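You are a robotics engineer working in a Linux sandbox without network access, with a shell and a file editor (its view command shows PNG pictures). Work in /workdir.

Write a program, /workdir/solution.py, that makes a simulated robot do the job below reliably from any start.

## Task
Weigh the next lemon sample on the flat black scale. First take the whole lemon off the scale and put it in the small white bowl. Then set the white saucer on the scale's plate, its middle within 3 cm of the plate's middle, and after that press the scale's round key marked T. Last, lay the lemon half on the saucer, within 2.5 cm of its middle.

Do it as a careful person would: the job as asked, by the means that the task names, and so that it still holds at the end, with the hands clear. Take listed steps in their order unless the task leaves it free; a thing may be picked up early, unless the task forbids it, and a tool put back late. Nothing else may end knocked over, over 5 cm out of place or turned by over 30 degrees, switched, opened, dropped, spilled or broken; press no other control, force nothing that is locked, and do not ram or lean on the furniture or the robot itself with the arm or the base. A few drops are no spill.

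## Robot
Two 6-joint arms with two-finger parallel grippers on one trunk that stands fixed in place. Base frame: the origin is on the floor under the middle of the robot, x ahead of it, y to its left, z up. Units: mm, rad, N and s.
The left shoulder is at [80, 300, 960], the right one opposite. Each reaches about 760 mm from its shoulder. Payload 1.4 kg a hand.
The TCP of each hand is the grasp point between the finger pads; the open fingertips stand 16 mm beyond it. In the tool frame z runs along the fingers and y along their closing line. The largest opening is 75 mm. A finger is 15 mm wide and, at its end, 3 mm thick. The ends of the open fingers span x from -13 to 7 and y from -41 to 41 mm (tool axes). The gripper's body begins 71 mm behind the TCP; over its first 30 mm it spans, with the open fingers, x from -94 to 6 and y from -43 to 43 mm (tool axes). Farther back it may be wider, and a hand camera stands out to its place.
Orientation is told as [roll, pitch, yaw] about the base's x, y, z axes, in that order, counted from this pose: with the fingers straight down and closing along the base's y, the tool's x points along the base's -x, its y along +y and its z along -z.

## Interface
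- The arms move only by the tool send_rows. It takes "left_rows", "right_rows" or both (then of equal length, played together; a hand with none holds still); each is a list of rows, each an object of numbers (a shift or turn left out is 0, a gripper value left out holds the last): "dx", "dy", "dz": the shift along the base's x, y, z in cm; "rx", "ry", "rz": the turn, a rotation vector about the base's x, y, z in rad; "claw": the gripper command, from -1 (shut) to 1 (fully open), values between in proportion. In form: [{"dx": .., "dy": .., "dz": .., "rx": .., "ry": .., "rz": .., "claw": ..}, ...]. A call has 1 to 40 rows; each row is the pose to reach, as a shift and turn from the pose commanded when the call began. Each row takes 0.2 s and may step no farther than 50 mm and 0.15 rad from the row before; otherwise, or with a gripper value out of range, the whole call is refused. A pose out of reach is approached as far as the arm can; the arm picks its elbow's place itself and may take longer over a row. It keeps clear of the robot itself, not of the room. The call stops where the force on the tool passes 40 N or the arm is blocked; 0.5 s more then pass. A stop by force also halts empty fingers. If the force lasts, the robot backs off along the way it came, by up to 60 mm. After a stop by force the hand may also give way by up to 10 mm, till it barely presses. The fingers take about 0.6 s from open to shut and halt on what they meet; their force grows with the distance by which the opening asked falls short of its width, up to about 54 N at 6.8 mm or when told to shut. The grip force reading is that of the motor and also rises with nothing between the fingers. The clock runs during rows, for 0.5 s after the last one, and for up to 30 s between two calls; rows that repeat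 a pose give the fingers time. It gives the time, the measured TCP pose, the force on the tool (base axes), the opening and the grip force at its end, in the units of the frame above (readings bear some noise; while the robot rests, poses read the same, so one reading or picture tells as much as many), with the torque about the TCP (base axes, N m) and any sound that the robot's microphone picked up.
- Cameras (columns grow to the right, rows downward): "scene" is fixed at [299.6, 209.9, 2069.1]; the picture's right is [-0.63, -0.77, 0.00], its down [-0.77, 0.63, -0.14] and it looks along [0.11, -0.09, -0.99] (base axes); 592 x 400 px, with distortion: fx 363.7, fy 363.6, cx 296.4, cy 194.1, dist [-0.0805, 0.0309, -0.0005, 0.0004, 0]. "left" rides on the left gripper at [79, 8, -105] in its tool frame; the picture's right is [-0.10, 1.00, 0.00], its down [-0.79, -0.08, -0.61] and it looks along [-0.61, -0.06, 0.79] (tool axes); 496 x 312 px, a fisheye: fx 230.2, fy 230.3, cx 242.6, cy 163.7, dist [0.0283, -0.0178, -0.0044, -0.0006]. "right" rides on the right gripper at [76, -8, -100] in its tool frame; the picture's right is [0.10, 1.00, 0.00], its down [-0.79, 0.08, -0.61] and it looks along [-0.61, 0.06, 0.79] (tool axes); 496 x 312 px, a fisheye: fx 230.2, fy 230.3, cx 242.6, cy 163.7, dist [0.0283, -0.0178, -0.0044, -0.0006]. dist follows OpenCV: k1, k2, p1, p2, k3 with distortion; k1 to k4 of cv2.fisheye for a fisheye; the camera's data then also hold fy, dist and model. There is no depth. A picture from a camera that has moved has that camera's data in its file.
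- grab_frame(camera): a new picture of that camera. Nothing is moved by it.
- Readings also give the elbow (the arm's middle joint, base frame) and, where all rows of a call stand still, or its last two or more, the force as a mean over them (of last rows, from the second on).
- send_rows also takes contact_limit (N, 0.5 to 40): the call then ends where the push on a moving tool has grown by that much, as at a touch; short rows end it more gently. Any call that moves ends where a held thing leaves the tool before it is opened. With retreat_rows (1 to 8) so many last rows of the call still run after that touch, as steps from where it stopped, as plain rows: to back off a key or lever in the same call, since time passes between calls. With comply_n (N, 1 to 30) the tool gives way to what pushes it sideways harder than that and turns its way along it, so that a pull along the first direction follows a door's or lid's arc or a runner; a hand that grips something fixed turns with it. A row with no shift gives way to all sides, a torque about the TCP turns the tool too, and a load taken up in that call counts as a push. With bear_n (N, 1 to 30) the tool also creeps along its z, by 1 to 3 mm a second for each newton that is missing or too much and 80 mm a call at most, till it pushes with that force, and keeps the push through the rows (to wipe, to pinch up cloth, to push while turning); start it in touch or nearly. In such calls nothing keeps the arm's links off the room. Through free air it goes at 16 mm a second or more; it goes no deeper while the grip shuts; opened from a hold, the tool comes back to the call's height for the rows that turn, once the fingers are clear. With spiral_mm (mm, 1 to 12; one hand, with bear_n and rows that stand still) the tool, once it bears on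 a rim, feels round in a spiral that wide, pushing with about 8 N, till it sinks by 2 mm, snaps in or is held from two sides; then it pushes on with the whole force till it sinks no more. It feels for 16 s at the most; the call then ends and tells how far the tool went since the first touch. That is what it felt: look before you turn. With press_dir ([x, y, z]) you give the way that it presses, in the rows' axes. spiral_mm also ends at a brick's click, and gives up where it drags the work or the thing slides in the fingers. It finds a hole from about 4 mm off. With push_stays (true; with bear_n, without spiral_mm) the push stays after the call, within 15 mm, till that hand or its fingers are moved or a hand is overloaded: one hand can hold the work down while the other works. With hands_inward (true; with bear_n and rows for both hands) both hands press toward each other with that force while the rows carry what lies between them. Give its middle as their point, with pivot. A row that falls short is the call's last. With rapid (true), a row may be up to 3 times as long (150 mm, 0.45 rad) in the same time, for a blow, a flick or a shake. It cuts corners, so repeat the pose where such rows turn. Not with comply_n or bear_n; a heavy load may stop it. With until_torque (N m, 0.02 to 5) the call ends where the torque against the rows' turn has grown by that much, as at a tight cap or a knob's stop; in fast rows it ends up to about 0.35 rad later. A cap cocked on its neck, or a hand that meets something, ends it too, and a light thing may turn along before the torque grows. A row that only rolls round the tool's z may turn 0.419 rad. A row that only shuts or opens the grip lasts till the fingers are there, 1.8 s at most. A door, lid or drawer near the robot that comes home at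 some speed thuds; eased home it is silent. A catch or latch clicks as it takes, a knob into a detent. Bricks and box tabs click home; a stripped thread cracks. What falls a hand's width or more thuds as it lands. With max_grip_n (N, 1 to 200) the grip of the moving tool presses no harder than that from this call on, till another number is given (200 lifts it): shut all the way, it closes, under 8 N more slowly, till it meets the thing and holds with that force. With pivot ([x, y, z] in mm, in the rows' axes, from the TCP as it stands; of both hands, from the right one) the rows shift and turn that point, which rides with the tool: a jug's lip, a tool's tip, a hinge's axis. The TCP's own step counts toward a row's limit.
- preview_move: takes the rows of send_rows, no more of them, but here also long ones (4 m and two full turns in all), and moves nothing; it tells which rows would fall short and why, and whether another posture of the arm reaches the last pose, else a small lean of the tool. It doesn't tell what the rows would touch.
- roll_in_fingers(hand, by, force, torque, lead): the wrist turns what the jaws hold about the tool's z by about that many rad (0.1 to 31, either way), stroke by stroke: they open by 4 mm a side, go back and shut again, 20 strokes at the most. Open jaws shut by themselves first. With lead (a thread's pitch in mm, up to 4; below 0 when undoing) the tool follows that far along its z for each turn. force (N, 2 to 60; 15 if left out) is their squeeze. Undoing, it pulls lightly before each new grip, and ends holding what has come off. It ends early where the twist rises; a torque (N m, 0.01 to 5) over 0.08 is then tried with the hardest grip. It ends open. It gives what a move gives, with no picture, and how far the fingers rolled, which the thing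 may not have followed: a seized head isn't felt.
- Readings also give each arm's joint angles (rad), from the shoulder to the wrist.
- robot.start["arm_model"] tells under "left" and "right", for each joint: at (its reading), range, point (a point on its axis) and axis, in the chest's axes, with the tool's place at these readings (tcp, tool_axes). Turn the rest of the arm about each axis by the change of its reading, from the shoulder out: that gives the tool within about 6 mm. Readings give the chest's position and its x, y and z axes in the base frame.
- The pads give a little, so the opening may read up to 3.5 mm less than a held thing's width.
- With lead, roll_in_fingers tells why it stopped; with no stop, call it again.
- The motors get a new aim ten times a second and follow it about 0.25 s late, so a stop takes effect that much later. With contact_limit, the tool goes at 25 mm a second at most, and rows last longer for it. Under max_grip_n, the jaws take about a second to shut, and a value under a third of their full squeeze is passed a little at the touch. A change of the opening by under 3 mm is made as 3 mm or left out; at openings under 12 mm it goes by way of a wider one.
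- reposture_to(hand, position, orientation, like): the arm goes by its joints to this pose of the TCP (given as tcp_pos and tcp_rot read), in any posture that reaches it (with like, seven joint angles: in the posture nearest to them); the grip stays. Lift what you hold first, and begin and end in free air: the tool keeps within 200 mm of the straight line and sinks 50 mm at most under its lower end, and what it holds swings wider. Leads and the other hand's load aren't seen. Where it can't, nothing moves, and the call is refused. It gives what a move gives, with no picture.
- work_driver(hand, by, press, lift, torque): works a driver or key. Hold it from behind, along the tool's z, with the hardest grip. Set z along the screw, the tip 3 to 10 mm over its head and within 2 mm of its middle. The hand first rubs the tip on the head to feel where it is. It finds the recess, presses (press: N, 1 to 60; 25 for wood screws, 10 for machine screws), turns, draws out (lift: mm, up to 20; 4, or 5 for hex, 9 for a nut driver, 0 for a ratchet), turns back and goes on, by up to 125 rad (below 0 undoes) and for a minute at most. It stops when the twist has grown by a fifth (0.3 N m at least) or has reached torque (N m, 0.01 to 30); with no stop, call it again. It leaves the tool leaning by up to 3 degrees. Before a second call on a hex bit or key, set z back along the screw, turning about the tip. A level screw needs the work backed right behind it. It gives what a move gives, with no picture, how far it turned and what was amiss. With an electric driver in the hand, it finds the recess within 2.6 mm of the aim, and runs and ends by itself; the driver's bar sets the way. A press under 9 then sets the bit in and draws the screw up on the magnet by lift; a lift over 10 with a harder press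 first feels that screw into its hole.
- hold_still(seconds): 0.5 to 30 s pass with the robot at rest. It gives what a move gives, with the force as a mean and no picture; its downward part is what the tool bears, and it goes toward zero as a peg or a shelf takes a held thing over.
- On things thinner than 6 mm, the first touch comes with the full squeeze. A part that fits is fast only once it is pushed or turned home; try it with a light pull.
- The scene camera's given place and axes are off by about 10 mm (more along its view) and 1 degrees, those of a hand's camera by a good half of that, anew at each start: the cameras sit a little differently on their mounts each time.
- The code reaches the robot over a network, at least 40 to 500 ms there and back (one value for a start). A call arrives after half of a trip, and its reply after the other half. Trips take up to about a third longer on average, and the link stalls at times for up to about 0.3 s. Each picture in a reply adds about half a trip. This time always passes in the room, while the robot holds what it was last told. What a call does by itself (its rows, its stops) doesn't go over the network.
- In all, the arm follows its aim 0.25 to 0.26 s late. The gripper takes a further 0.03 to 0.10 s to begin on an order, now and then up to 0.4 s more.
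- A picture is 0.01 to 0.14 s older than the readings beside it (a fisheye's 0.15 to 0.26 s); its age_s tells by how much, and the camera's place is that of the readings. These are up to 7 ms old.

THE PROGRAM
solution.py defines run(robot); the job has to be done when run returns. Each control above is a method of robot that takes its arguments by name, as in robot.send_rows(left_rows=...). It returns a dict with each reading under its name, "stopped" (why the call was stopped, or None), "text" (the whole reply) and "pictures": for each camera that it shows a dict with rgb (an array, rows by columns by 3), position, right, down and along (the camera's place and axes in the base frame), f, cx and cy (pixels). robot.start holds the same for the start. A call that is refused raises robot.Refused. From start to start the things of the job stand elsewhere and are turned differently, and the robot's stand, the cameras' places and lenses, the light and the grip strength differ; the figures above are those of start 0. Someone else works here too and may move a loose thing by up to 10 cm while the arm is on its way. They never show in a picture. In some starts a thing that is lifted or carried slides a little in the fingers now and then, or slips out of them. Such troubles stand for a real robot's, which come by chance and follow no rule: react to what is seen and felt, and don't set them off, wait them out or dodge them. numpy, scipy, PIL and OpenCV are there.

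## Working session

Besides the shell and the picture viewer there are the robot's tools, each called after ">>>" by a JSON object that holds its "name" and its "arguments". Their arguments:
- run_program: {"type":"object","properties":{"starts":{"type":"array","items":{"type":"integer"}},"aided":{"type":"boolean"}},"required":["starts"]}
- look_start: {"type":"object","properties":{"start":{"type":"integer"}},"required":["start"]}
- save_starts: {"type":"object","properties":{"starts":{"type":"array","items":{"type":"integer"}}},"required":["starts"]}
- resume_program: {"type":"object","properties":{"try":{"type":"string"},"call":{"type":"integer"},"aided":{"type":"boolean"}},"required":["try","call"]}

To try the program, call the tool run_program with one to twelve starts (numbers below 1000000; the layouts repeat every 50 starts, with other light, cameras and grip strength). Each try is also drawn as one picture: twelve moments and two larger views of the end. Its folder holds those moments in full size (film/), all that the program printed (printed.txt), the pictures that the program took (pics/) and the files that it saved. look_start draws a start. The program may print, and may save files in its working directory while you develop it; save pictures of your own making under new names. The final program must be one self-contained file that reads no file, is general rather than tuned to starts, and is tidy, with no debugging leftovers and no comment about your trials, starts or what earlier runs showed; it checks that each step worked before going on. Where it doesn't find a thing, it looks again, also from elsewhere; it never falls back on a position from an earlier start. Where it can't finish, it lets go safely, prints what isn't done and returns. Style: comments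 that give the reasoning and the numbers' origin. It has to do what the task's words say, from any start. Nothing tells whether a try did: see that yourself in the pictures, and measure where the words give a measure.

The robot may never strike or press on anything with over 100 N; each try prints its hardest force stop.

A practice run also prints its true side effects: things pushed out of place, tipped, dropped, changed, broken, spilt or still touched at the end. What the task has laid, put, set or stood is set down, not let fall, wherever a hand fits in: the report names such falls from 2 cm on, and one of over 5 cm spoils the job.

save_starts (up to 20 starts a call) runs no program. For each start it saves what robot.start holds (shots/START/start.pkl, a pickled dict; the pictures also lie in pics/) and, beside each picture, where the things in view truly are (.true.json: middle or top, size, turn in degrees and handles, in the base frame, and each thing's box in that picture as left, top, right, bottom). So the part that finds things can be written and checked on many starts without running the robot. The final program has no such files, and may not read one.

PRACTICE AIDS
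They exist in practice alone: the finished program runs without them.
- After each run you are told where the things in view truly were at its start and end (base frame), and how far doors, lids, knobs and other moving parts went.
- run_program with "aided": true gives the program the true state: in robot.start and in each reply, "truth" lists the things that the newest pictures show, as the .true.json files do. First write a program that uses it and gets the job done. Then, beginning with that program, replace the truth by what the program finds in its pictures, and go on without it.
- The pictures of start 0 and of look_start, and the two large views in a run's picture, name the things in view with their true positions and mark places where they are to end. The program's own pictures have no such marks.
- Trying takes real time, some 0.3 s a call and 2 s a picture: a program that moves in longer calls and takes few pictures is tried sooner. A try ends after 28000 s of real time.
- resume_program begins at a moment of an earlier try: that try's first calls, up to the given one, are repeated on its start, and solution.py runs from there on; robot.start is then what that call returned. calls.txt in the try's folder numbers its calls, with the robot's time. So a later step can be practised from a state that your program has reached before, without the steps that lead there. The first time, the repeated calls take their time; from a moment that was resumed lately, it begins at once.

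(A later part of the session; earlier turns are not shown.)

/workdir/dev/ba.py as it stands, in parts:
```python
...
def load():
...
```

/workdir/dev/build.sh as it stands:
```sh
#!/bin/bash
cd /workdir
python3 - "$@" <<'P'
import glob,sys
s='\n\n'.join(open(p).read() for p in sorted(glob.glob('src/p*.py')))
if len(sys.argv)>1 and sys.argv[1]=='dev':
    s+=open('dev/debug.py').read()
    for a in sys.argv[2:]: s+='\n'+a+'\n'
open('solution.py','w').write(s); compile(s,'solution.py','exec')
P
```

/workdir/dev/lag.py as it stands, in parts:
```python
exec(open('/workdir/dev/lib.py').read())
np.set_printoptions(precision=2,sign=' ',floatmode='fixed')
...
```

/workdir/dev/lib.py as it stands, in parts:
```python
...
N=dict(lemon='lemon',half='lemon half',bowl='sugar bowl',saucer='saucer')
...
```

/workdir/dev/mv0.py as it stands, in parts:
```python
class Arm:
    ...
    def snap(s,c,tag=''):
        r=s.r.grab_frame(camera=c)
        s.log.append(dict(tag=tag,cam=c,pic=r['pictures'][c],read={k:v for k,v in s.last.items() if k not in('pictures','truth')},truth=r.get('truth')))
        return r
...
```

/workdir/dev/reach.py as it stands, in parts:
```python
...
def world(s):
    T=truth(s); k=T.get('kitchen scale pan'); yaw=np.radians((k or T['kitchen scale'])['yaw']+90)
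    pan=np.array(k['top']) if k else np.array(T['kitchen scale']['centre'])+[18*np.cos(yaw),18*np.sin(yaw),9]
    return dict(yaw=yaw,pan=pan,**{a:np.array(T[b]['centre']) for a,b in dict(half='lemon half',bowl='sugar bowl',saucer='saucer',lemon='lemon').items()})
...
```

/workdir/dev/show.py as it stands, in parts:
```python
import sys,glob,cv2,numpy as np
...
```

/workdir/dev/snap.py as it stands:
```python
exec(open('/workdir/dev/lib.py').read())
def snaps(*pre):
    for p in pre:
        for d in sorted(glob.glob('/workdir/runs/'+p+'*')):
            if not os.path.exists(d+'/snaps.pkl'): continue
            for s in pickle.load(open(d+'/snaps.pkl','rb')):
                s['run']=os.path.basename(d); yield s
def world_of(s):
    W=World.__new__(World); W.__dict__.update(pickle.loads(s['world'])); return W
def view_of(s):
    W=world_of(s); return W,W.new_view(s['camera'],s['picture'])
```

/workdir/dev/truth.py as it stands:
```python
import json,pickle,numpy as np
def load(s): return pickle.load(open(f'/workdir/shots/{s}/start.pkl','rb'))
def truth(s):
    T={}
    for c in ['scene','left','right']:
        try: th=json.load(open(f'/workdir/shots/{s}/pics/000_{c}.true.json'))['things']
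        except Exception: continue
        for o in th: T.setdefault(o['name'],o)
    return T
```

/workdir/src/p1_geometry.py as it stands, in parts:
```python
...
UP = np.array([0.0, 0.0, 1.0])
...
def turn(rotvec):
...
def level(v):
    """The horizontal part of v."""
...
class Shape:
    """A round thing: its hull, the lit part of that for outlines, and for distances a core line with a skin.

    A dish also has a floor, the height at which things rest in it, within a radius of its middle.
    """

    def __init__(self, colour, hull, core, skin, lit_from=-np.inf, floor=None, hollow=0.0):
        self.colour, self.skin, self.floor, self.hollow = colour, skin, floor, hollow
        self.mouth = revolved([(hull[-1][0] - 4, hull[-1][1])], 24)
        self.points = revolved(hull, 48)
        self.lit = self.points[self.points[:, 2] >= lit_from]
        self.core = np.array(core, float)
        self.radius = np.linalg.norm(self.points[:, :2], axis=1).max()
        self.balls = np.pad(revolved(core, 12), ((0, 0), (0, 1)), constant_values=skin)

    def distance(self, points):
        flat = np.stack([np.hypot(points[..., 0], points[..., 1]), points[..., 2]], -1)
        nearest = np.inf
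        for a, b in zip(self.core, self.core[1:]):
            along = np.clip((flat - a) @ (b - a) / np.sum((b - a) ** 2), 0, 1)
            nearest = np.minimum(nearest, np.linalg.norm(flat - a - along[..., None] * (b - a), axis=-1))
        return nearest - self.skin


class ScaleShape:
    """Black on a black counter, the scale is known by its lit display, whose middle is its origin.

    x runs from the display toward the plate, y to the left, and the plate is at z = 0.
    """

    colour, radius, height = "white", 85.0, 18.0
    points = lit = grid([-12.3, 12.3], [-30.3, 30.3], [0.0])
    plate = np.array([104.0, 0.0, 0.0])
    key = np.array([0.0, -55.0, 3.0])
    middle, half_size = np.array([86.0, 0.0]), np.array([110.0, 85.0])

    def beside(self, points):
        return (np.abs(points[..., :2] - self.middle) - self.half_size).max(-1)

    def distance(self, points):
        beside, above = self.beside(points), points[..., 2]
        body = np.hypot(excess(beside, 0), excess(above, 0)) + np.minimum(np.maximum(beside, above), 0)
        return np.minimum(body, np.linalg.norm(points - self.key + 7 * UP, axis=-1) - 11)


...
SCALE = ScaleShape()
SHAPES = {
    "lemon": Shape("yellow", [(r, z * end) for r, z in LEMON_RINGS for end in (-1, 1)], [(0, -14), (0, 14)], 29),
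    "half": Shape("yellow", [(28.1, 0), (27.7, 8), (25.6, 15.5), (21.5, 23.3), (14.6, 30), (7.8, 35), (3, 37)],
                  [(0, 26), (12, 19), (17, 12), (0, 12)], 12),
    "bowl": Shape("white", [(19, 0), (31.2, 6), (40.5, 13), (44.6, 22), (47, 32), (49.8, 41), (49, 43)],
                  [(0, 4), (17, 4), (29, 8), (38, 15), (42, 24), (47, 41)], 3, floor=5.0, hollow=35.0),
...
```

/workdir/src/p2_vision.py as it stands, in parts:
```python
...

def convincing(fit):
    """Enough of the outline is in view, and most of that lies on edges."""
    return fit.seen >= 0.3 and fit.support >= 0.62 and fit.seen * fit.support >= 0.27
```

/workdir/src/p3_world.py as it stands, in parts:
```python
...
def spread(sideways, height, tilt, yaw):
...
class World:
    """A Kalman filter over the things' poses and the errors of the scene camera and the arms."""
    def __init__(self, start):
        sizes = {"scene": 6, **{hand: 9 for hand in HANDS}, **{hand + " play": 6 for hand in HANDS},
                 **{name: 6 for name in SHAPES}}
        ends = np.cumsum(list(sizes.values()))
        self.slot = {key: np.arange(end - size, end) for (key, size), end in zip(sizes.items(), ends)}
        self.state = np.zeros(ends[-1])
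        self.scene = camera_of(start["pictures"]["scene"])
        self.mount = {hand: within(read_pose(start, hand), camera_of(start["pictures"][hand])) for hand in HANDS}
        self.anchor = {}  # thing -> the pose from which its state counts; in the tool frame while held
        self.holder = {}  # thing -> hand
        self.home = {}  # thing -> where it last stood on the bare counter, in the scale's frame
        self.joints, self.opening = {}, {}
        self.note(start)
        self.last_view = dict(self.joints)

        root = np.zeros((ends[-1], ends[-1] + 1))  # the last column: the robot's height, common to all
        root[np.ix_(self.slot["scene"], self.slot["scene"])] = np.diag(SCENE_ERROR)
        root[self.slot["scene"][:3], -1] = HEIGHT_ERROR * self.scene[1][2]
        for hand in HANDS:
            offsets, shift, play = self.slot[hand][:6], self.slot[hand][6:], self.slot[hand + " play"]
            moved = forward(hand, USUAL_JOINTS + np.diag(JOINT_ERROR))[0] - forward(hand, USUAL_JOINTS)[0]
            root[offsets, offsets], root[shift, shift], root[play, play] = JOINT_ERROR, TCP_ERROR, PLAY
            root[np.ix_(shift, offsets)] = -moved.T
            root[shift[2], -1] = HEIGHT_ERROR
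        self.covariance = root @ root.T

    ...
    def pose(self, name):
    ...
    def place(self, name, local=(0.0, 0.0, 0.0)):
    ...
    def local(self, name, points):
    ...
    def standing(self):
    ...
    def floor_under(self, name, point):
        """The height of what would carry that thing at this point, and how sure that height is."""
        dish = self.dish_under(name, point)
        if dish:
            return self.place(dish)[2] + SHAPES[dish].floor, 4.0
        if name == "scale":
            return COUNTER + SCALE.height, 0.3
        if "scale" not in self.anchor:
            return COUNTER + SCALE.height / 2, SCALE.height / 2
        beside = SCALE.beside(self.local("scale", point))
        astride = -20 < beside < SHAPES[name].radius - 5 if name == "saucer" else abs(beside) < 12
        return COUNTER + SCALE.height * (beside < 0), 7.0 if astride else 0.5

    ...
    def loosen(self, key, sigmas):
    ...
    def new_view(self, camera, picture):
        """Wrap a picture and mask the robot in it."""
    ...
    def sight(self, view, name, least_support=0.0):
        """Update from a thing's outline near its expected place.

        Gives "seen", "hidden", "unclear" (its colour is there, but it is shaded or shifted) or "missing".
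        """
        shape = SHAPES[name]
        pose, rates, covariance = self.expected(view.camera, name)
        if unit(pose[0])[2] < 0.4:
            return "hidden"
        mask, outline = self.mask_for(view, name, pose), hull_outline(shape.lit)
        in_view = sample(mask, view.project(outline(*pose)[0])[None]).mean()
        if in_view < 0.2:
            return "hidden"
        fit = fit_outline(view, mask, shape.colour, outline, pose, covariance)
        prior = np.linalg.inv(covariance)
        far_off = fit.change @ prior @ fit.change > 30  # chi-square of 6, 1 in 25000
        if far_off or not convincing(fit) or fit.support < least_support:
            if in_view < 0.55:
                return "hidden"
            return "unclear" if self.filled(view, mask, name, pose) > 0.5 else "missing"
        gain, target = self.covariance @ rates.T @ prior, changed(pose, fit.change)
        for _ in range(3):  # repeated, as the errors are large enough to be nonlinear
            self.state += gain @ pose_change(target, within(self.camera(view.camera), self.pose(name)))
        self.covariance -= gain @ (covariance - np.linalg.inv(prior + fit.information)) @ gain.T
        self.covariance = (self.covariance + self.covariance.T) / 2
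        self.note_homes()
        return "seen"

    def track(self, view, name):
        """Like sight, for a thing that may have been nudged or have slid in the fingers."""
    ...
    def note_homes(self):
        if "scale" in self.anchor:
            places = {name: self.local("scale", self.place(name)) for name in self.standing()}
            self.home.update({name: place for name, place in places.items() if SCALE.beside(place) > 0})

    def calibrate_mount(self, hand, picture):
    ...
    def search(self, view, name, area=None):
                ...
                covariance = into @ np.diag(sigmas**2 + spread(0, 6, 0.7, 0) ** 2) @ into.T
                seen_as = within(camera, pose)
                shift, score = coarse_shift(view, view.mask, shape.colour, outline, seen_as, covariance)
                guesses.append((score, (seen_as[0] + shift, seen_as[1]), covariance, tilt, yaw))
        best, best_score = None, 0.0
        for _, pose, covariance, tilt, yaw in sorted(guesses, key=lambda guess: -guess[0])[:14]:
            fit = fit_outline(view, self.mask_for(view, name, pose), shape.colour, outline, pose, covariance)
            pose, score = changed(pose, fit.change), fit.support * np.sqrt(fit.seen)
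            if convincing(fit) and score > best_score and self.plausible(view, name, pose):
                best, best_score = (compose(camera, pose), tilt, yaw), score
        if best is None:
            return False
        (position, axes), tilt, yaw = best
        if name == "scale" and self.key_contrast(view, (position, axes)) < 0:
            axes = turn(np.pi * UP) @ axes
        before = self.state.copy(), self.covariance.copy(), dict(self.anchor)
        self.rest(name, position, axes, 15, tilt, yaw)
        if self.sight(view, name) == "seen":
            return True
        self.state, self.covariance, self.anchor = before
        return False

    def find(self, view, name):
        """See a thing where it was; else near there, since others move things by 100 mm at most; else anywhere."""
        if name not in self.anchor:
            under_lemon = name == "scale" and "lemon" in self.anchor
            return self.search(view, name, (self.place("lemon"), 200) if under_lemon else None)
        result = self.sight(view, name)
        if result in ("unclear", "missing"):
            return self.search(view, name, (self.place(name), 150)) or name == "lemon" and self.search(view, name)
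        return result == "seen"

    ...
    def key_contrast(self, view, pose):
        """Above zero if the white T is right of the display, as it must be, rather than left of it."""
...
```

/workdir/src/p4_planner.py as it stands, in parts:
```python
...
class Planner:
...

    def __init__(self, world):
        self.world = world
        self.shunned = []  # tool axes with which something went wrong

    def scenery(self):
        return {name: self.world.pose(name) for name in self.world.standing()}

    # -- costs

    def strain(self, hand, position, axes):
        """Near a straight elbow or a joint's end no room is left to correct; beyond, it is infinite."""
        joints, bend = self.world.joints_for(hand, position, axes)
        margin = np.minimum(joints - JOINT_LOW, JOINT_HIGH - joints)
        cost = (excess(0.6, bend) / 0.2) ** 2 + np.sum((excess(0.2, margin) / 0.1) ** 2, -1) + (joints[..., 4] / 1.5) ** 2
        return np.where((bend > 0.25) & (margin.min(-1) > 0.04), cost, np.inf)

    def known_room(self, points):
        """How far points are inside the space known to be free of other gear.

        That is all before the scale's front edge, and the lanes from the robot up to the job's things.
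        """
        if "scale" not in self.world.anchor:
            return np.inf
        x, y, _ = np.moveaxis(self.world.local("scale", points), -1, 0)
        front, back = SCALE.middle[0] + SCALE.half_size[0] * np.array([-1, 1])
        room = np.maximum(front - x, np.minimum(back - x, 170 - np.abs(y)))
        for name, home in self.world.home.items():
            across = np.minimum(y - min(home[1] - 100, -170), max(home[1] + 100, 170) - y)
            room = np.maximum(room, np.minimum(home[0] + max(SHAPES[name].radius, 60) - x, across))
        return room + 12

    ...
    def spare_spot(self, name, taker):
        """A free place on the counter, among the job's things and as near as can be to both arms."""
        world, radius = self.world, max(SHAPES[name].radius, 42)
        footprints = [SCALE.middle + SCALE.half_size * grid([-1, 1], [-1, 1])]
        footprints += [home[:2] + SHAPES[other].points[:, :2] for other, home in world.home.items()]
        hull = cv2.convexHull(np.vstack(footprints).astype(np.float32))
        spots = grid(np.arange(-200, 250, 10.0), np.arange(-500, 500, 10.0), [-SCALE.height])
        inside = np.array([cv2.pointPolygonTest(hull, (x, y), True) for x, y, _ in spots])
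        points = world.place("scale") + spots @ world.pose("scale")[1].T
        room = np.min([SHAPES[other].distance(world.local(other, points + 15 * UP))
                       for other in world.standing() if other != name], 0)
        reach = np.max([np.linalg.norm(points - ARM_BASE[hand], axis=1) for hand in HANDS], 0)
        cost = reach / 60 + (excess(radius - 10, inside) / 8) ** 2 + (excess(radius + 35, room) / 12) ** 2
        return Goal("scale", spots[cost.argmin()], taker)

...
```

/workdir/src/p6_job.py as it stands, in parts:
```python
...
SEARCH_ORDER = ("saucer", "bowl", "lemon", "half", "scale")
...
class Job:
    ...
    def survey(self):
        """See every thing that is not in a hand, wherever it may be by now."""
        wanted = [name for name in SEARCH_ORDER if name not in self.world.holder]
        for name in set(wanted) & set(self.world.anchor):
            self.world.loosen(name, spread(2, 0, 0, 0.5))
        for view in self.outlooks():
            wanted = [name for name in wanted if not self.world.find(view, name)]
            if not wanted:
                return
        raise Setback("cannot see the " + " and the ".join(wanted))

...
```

```bash
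cd /workdir && grep -v "glide\|in hand\|plan put" runs/011_start27/trace.txt | tail -n +76 | cut -c1-200; grep -h calibrate runs/0{09,10,11}*/trace.txt | cut -c9- | paste - - ; python3 dev/show.py v/a.png 1.6 2 runs/011_start27/ann_003.jpg runs/011_start27/ann_027.jpg runs/011_start24/ann_003.jpg runs/011_start27/ann_001.jpg
```

```text
[178.0] SETBACK no way found to bring the saucer to its place
[178.0]   view 27 scene saucer:s(100,100)[ 4.6 -1.6  0.3] bowl:s(100,100)[ 4.9 -0.1  1.7] lemon:s(100,96)[ 5.4  0.  -1.4] half:s(100,100)[4.1 0.3 2.3] scale:s(100,62)[  0.3 158.2   0. ]
[178.0] RECOVER  
[178.0] SURVEY  
[178.0] SETBACK no way found to bring the saucer to its place
[178.0]   view 28 scene saucer:s(100,100)[ 4.5 -1.6  0.3] bowl:s(100,100)[ 4.9 -0.1  1.8] lemon:s(100,96)[ 5.4  0.  -1.4] half:s(100,100)[4.1 0.4 2.3] scale:s(100,64)[ -0.3 158.3   0. ]
[178.0] RECOVER  
[178.0] SURVEY  
[178.0]   search scene scale False 
[178.0]   view 29 scene saucer:s(100,100)[ 4.5 -1.7  0.3] bowl:s(100,100)[ 4.9 -0.1  1.9] lemon:s(100,96)[ 5.3  0.1 -1.4] half:s(100,100)[4.  0.4 2.3] scale:U(100,61)[ -0.4 158.3   0. ]
[178.0]   search left scale True [455.1   1.1 938. ]
[178.0]   view 30 left scale:s(100,100)[2.5 1.1 0. ]
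[178.0] TARE  
[189.6]   travel right [ 457.6  -53.  1002.7] err [-1.7  0.5 -1. ]
[189.6]   view 31 right bowl:s(73,100)[4.6 0.3 1.5] half:s(100,100)[3.5 0.5 2.3] lemon:s(36,100)[ 4.8  0.  -1.8] saucer:s(70,100)[ 4.2 -1.4  0.4] scale:s(100,100)[ 4.8 -1.6 -0. ]
[189.6]      width 28.0
[192.3]   view 32 right bowl:s(70,97)[4.6 0.3 1.7] half:s(100,100)[3.4 0.4 2.5] lemon:s(39,95)[ 4.7 -0.1 -1.6] saucer:s(57,100)[ 4.3 -1.5  0.5] scale:s(100,100)[ 5.1 -2.  -0.1]
[192.3]      width 28.0
[202.5]   !! None ['heard: click']
[202.5]   pressed F [4.5, 3.1, 5.3] tip-key [ 1.7 -0.6 -2.2]
[207.5]   text width 28.0
[207.5]   view 33 right scale:s(100,100)[ 5.2 -1.6 -0.1]
[207.5]      width 28.0
[213.4]   travel right [ 260. -300. 1040.] err [ 0.2  1.  -0.2]
[213.4] SURVEY  
[213.4]   search scene scale False 
[213.4]   view 34 scene saucer:s(100,100)[ 4.2 -1.6  0.5] bowl:s(100,100)[4.4 0.  1.8] lemon:s(100,96)[ 4.9  0.1 -1.6] half:s(100,100)[3.7 0.5 2.5] scale:U(100,34)[ 5.2 -1.6 -0.1]
[213.4]   view 35 left scale:s(100,98)[ 5.1 -1.5 -0.1]
[213.4] PICK LEFT HALF c0.0 [ 462.  -150.3  942.6] tilt42 side-2 roll-3 bend0.65
[223.1]   travel left [ 421.9 -105.4 1009.5] err [-1.2  1.1  2. ]
[223.1]   view 36 left bowl:s(46,77)[4.4 0.1 1.5] half:s(100,100)[3.2 0.8 2.3] lemon:h(27,73) saucer:s(59,100)[ 4.2 -1.6  0.5] scale:h
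[226.6]   view 37 left bowl:h(23,77) half:s(100,100)[3.2 0.7 2.3] lemon:h(23,85) saucer:s(45,100)[ 4.2 -1.6  0.5] scale:h
[229.5]   view 38 left bowl:h(23,0) half:s(100,100)[4.8 1.7 2.1] lemon:h(25,86) saucer:h scale:h
[237.1]   view 39 left bowl:h(18,50) half:s(100,96)[5.1 1.5 2.1] lemon:h(27,80) saucer:h scale:h
[243.9]   fingers left 0 -> 49.9 force 15.7
[250.6]   view 40 left bowl:h(36,70) lemon:h saucer:h scale:h half:s(79,91)[ 6.6 -2.4 -1.3]
[250.6] PUT LEFT HALF 
[255.6]   travel left [553.4   4.5 995.9] err [-0.3  0.7 -0.3]
[255.6]   view 41 left bowl:s(50,79)[4.6 0.3 1.3] lemon:h(43,50) saucer:s(61,100)[ 4.4 -1.2  0.5] scale:h half:s(79,93)[ 5.2 -1.9 -0.5]
[257.9]   view 42 left bowl:s(45,68)[4.6 0.3 1.3] lemon:h(41,61) saucer:s(68,100)[ 4.7 -0.3  0.5] scale:h(23,100) half:s(77,98)[ 6.9 -1.2 -0.9]
[261.0]   view 43 left bowl:h(43,42) lemon:h(39,50) saucer:s(82,100)[ 4.5 -1.6  0.5] scale:h(27,100) half:s(79,98)[ 6.8 -2.5 -0.8]
[261.0] LET_GO LEFT HALF 
[266.6]   fingers left 68 -> 67.8 force 0.2
[276.2]   travel left [ 260.  300. 1040.] err [-2.   0.5  1.3]
[276.2] SURVEY  
[276.2]   search scene scale False 
[276.2]   view 44 scene saucer:s(100,100)[ 4.7 -2.   0.5] bowl:s(100,100)[ 4.9 -0.3  1.5] lemon:s(100,96)[ 5.2 -0.1 -2. ] half:s(100,100)[ 4.6 -1.3  0.2] scale:U(100,48)[ 5.4 -1.9 -0.1]
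[276.2]   view 45 left scale:s(100,100)[ 4.7 -1.  -0.1]
  calibrate left True support 1.00 [-1.8 -1.8 -9.9]	  calibrate right True support 0.91 [-5.1 -3.2 19.3]
  calibrate left True support 0.94 [  7.1  -3.1 -10.6]	  calibrate right True support 0.89 [ 0.6 -1.6 -3.4]
  calibrate left True support 1.00 [ 1.9 -1.  -2.7]	  calibrate right True support 0.97 [-0.9  2.5  1.1]
  calibrate left True support 1.00 [ 1.8  2.8 10.1]	  calibrate right True support 1.00 [-1.3 -0.9  4.5]
  calibrate left True support 1.00 [ 6.9 -5.9  2.8]	  calibrate right False support 0.80 [-0.7  1.4 -3.8]
  calibrate right True support 1.00 [-0.7  1.6 -4.1]	  calibrate left True support 1.00 [  0.7   4.3 -14.2]
  calibrate right True support 0.92 [4.2 2.9 2.8]	  calibrate left True support 1.00 [  7.1  -3.2 -10.4]
  calibrate right True support 0.89 [ 0.6 -1.5 -3.4]	  calibrate left True support 1.00 [ 2.2 -3.3 -2.6]
  calibrate right True support 0.91 [ 3.1 -2.6  2.2]	  calibrate left True support 0.88 [ -4.6   2.6 -11.7]
  calibrate right False support 0.80 [-4.8 -3.  -2.7]	  calibrate right True support 1.00 [-4.8 -3.  -2.5]
  calibrate left True support 1.00 [-9.5 -2.  -6.7]	  calibrate right True support 0.97 [-7.7  1.4  3.4]
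  calibrate left True support 1.00 [-3.4 -4.5  3.7]	  calibrate right True support 0.88 [-0.3 -0.9  0.3]
  calibrate left True support 0.89 [-2.7  5.  -5.1]	  calibrate right False support 0.73 [ 2.1 -1.1 -4.2]
  calibrate right True support 1.00 [ 2.2 -1.1 -4.3]	  calibrate left True support 0.91 [-2.2  2.   7. ]
  calibrate right True support 0.88 [ 1.2  0.7 -0.5]	  calibrate left True support 0.88 [ 0.6  3.1 -1.6]
  calibrate right True support 0.98 [ 5.4  0.2 -1.3]	  calibrate left True support 1.00 [3.7 3.9 1.3]
  calibrate right True support 0.83 [-2.8  0.7 -8.3]	  calibrate left True support 1.00 [-2.2 -0.8 -4.2]
  calibrate right True support 0.91 [ 7.3 -2.   9.4]	  calibrate left True support 0.89 [ 0.5 -4.9  4.7]
  calibrate right True support 0.98 [-5.3 -7.  11.4]	  calibrate left True support 0.98 [  0.9  -2.2 -21.5]
  calibrate right True support 0.84 [2.3 1.9 4.1]	  calibrate left True support 1.00 [ 0.   2.8 -4.8]
  calibrate right True support 0.91 [-0.6 -4.   0.8]	  calibrate left True support 1.00 [-0.  -0.2 -4. ]
  calibrate right True support 0.97 [ 8.5 -1.  -1.2]	
```

View /workdir/v/a.png

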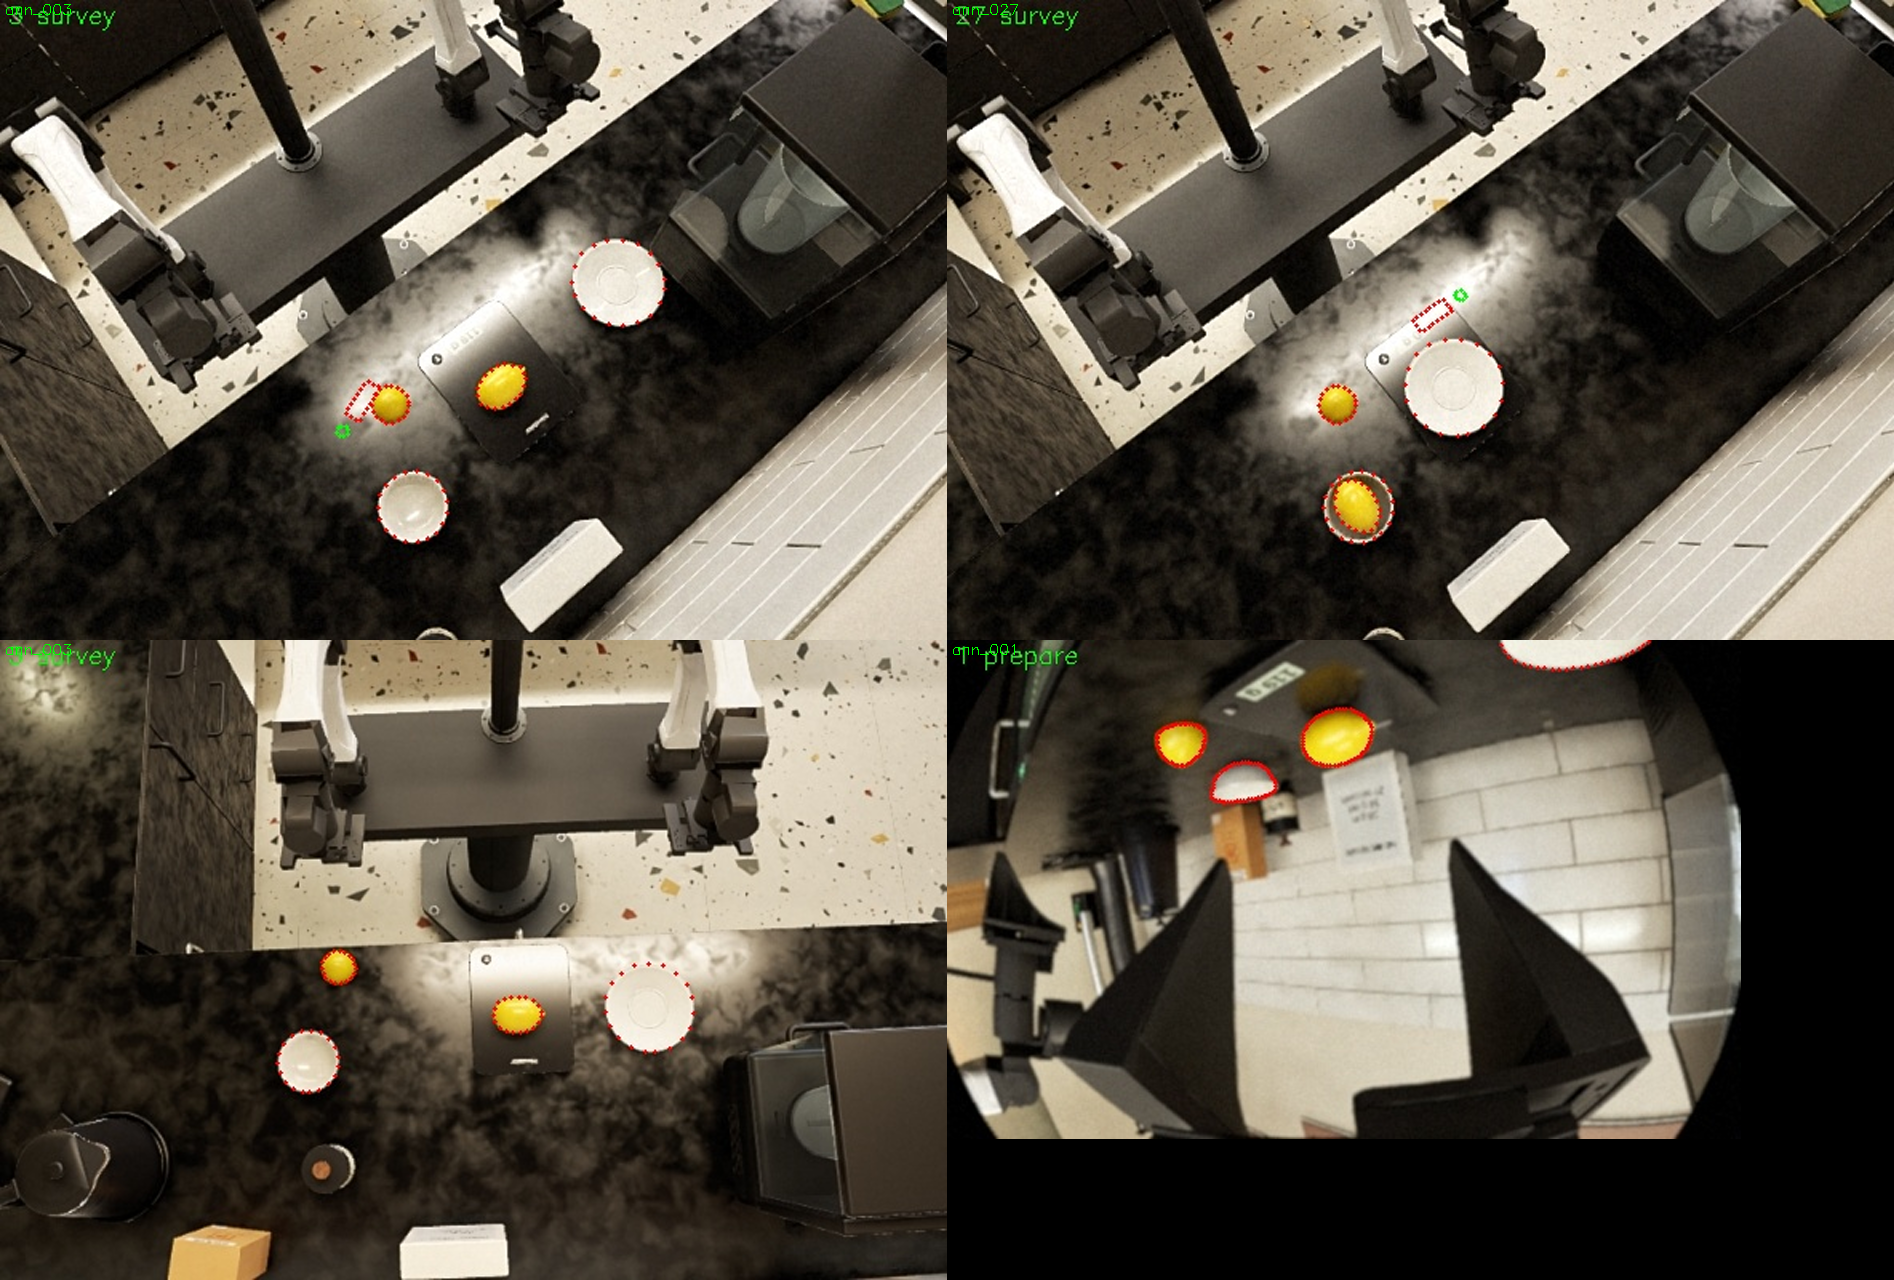

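```bash
cd /workdir && cat dev/t_scene.py; ls shots | wc -l; cat > /tmp/a.py <<'E'
exec(open('/workdir/dev/snap.py').read())
_fo=fit_outline
def fit_outline(*a):
    global FIT; FIT=_fo(*a); return FIT
import collections
rows=collections.defaultdict(list)
for s in snaps('009','010','011'):
    if 'scale' not in s['res'] or s['res']['scale']=='hidden': continue
    if s['camera']!='scene' and not s['tag'].startswith(('survey','prepare')): continue
    W,v=view_of(s)
    T=s['truth'].get('kitchen scale tare button')
    err=np.linalg.norm(level(W.place('scale',SCALE.key)-T['centre'])) if T else -1
    FIT=None; W.sight(v,'scale')
    if FIT is None: continue
    rows[s['run'],s['camera']=='scene'].append('%.0f/%.0f%s'%(100*FIT.support,W.key_contrast(v,W.pose('scale')),'!' if err>40 else ''))
for k,r in sorted(rows.items()): print(k,' '.join(r[:9]))
E
python3 /tmp/a.py
```

```text
import sys,time; sys.path.insert(0,'dev')
import truth as TT
exec(''.join(open(f'src/{p}.py').read() for p in('p1_geometry','p2_vision','p3_world')))
N=dict(lemon='lemon',half='lemon half',bowl='sugar bowl',saucer='saucer')
np.set_printoptions(precision=0,suppress=True,linewidth=200)
for s in map(int,sys.argv[1:]):
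    d=TT.load(s); T=TT.truth(s); W=World(d); t=time.time(); v=W.new_view('scene',d['pictures']['scene']); out=[]
    for n in('saucer','bowl','lemon','half','scale'):
        W.search(v,n,(W.place('lemon'),200) if n=='scale' and 'lemon' in W.anchor else None)
    E={n:(W.place(n)-T[N[n]]['centre'])[:2] for n in N if n in W.anchor}
    if 'scale' in W.anchor: E['key']=(W.place('scale',SCALE.key)-T['kitchen scale tare button']['centre'])[:2]
    m=np.median(list(E.values()),0); worst=max(np.linalg.norm(e-m) for e in E.values())
    print(s,'%.1fs'%(time.time()-t),'off',m,'worst %.0f'%worst,'MISSING' if len(E)<5 else '',set(SHAPES)-set(W.anchor) or '',{k:e-m for k,e in E.items()} if worst>15 else '')
50
('009_start0', False) 100/115 100/146
('009_start0', True) 100/106 100/108 100/110 100/105 100/103 100/103 100/107
('009_start28', False) 100/95 100/85
('009_start28', True) 100/118 100/114 100/114 100/114 100/112 100/112 100/111 100/112 100/115
('009_start3', False) 100/121 98/127
('009_start3', True) 100/124 100/119 100/123 100/126 100/115 100/114 100/120
('009_start48', False) 100/112 100/109
('009_start48', True) 100/125 100/123 100/128 100/127 100/130 100/119 100/120 100/121
('010_start1', False) 98/79 100/85
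('010_start1', True) 100/162 100/157 100/159 100/158 100/158 100/159
('010_start18', False) 100/81 100/100
('010_start18', True) 100/182 100/178 100/177 100/166 100/171 100/176
('010_start28', False) 100/86 98/89
('010_start28', True) 100/118 100/115 100/117 100/109 100/108 100/110
('010_start35', False) 98/112 100/102
('010_start35', True) 100/112 100/116 100/116 100/111 100/112 100/114 100/112 100/113
('010_start41', False) 100/97 100/124
('010_start41', True) 100/200 100/205 100/210 100/199 100/205 100/203
('010_start42', False) 98/67 98/108
('010_start42', True) 100/171 100/172 100/178 100/178 100/171 100/171
('010_start49', False) 100/70 100/81
('010_start49', True) 100/153 100/149 100/152 100/147 100/147 100/146
('010_start6', False) 96/41 100/131
('010_start6', True) 100/153 100/155 100/152 100/152 100/148 100/152
('011_start11', False) 86/-3 100/-6
('011_start11', True) 100/193 100/186 100/193 100/184 100/185 100/189
('011_start15', False) 95/15 100/151
('011_start15', True) 100/182 100/180 100/183 100/179 100/174 100/174 100/176
('011_start22', False) 100/67 100/138
('011_start22', True) 100/163 100/158 100/166 100/159 100/162 100/165
('011_start24', False) 100/69 100/96 100/88 100/87 100/78 100/74
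('011_start24', True) 36/65 36/54 71/15 36/31 36/58 36/55
('011_start25', False) 89/1 100/122
('011_start25', True) 100/131 100/122 100/127 100/121 100/122 100/126
('011_start27', False) 100/57 96/57 100/46 98/53 100/48
('011_start27', True) 64/18! 60/7! 52/48 61/10! 66/7! 57/8! 34/59 48/60
('011_start44', False) 100/143 100/103
('011_start44', True) 100/144 100/142 100/148 100/139 100/141 100/138
('011_start9', False) 100/154 96/40
('011_start9', True) 100/140 100/146 100/142 100/140 100/132 100/133
```

```bash
cd /workdir && python3 - <<'E'
def sub(path, old, new):
    s=open(path).read(); assert s.count(old)==1,(path,old,s.count(old)); open(path,'w').write(s.replace(old,new))
G='src/p1_geometry.py'
sub(G,'''    A dish also has a floor, the height at which things rest in it, within a radius of its middle.
    """

''','''    A dish also has a floor, the height at which things rest in it, within a radius of its middle.
    """

    least_support = 0.62  # the share of its outline that has to show as edges; the rest may be in shade

''')
sub(G,'''    colour, radius, height = "white", 85.0, 18.0
''','''    colour, radius, height = "white", 85.0, 18.0
    least_support = 0.85  # the display is never in shade, and a lamp's glare has edges of its own
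''')
V='src/p2_vision.py'
sub(V,'''def convincing(fit):
    """Enough of the outline is in view, and most of that lies on edges."""
    return fit.seen >= 0.3 and fit.support >= 0.62 and fit.seen * fit.support >= 0.27''','''def convincing(fit, least_support):
    """Enough of the outline is in view, and enough of that lies on edges."""
    return fit.seen >= 0.3 and fit.support >= least_support and fit.seen * fit.support >= 0.27''')
W='src/p3_world.py'
sub(W,'if far_off or not convincing(fit) or fit.support < least_support:','if far_off or not convincing(fit, max(least_support, shape.least_support)):')
sub(W,'if convincing(fit) and score > best_score','if convincing(fit, max(0.75, shape.least_support)) and score > best_score')
sub(W,'''        if name == "scale" and self.key_contrast(view, (position, axes)) < 0:
            axes = turn(np.pi * UP) @ axes
''','''        if name == "scale":
            contrast = self.key_contrast(view, (position, axes))
            if abs(contrast) < 30:  # grey levels; a T in plain view gives 40 to 200
                return False
            axes = turn(np.pi * UP * (contrast < 0)) @ axes
''')
sub(W,'''        result = self.sight(view, name)
        if result in ("unclear", "missing"):
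''','''        result = self.track(view, name)
        if result == "missing" or result == "unclear" and name != "scale":  # an unclear display is in glare
''')
sub(W,"# thing -> where it last stood on the bare counter, in the scale's frame","# thing -> where it last stood on the bare counter")
sub(W,'''            places = {name: self.local("scale", self.place(name)) for name in self.standing()}
            self.home.update({name: place for name, place in places.items() if SCALE.beside(place) > 0})
''','''            places = {name: self.place(name) for name in self.standing()}
            self.home.update({name: at for name, at in places.items() if SCALE.beside(self.local("scale", at)) > 0})
''')
P='src/p4_planner.py'
sub(P,'''        for name, home in self.world.home.items():
            across''','''        for name, home in self.homes().items():
            across''')
sub(P,'for other, home in world.home.items()]','for other, home in self.homes().items()]')
sub(P,'''    # -- costs
''','''    def homes(self):
        """Where the things last stood on the bare counter, in the scale's frame, which is square to the counter."""
        return {name: self.world.local("scale", place) for name, place in self.world.home.items()}

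    # -- costs
''')
J='src/p6_job.py'
sub(J,'''        for name in set(wanted) & set(self.world.anchor):
            self.world.loosen(name, spread(2, 0, 0, 0.5))
''','')
E
cat > dev/t_scene.py <<'E'
exec(open('/workdir/dev/lib.py').read())
for s in map(int,sys.argv[1:]):
    d=TT.load(s); T=TT.truth(s); W=World(d); t=time.time(); v=W.new_view('scene',d['pictures']['scene']); out=[]
    for n in SEARCH_ORDER: W.find(v,n)
    E={n:(W.place(n)-T[N[n]]['centre'])[:2] for n in N if n in W.anchor}
    if 'scale' in W.anchor: E['key']=(W.place('scale',SCALE.key)-T['kitchen scale tare button']['centre'])[:2]
    m=np.median(list(E.values()),0); worst=max(np.linalg.norm(e-m) for e in E.values())
    if len(E)<5 or worst>15: print(s,'%.1fs'%(time.time()-t),'off',m,'worst %.0f'%worst,'MISSING' if len(E)<5 else '',set(SHAPES)-set(W.anchor) or '',{k:e-m for k,e in E.items()} if worst>15 else '')
E
python3 dev/t_scene.py $(seq 0 24) & python3 dev/t_scene.py $(seq 25 49); wait; dev/build.sh dev MOST_ROUNDS=14
```

```text
10 3.2s off [-11.8  -4.7] worst 5 MISSING {'scale'} 
24 3.8s off [ 2.9 16.7] worst 5 MISSING {'scale'} 
27 3.7s off [ 5.3 -3. ] worst 3 MISSING {'scale'} 
```

```bash
cd /workdir; wc -l src/*.py solution.py; cat dev/build.sh; ls runs | tail -30
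```

```text
   235 src/p1_geometry.py
   169 src/p2_vision.py
   391 src/p3_world.py
   257 src/p4_planner.py
    68 src/p5_arms.py
   315 src/p6_job.py
  1545 solution.py
  2980 total
#!/bin/bash
cd /workdir
python3 - "$@" <<'P'
import glob,sys
s='\n\n'.join(open(p).read() for p in sorted(glob.glob('src/p*.py')))
if len(sys.argv)>1 and sys.argv[1]=='dev':
    s+=open('dev/debug.py').read()
    for a in sys.argv[2:]: s+='\n'+a+'\n'
open('solution.py','w').write(s); compile(s,'solution.py','exec')
P
004_start0
005_start16
005_start23
005_start8
006_start8
007_start0
008_start0
008_start3
008_start8
009_start0
009_start28
009_start3
009_start48
010_start1
010_start18
010_start28
010_start35
010_start41
010_start42
010_start49
010_start6
011_start11
011_start15
011_start22
011_start24
011_start25
011_start27
011_start44
011_start9
```

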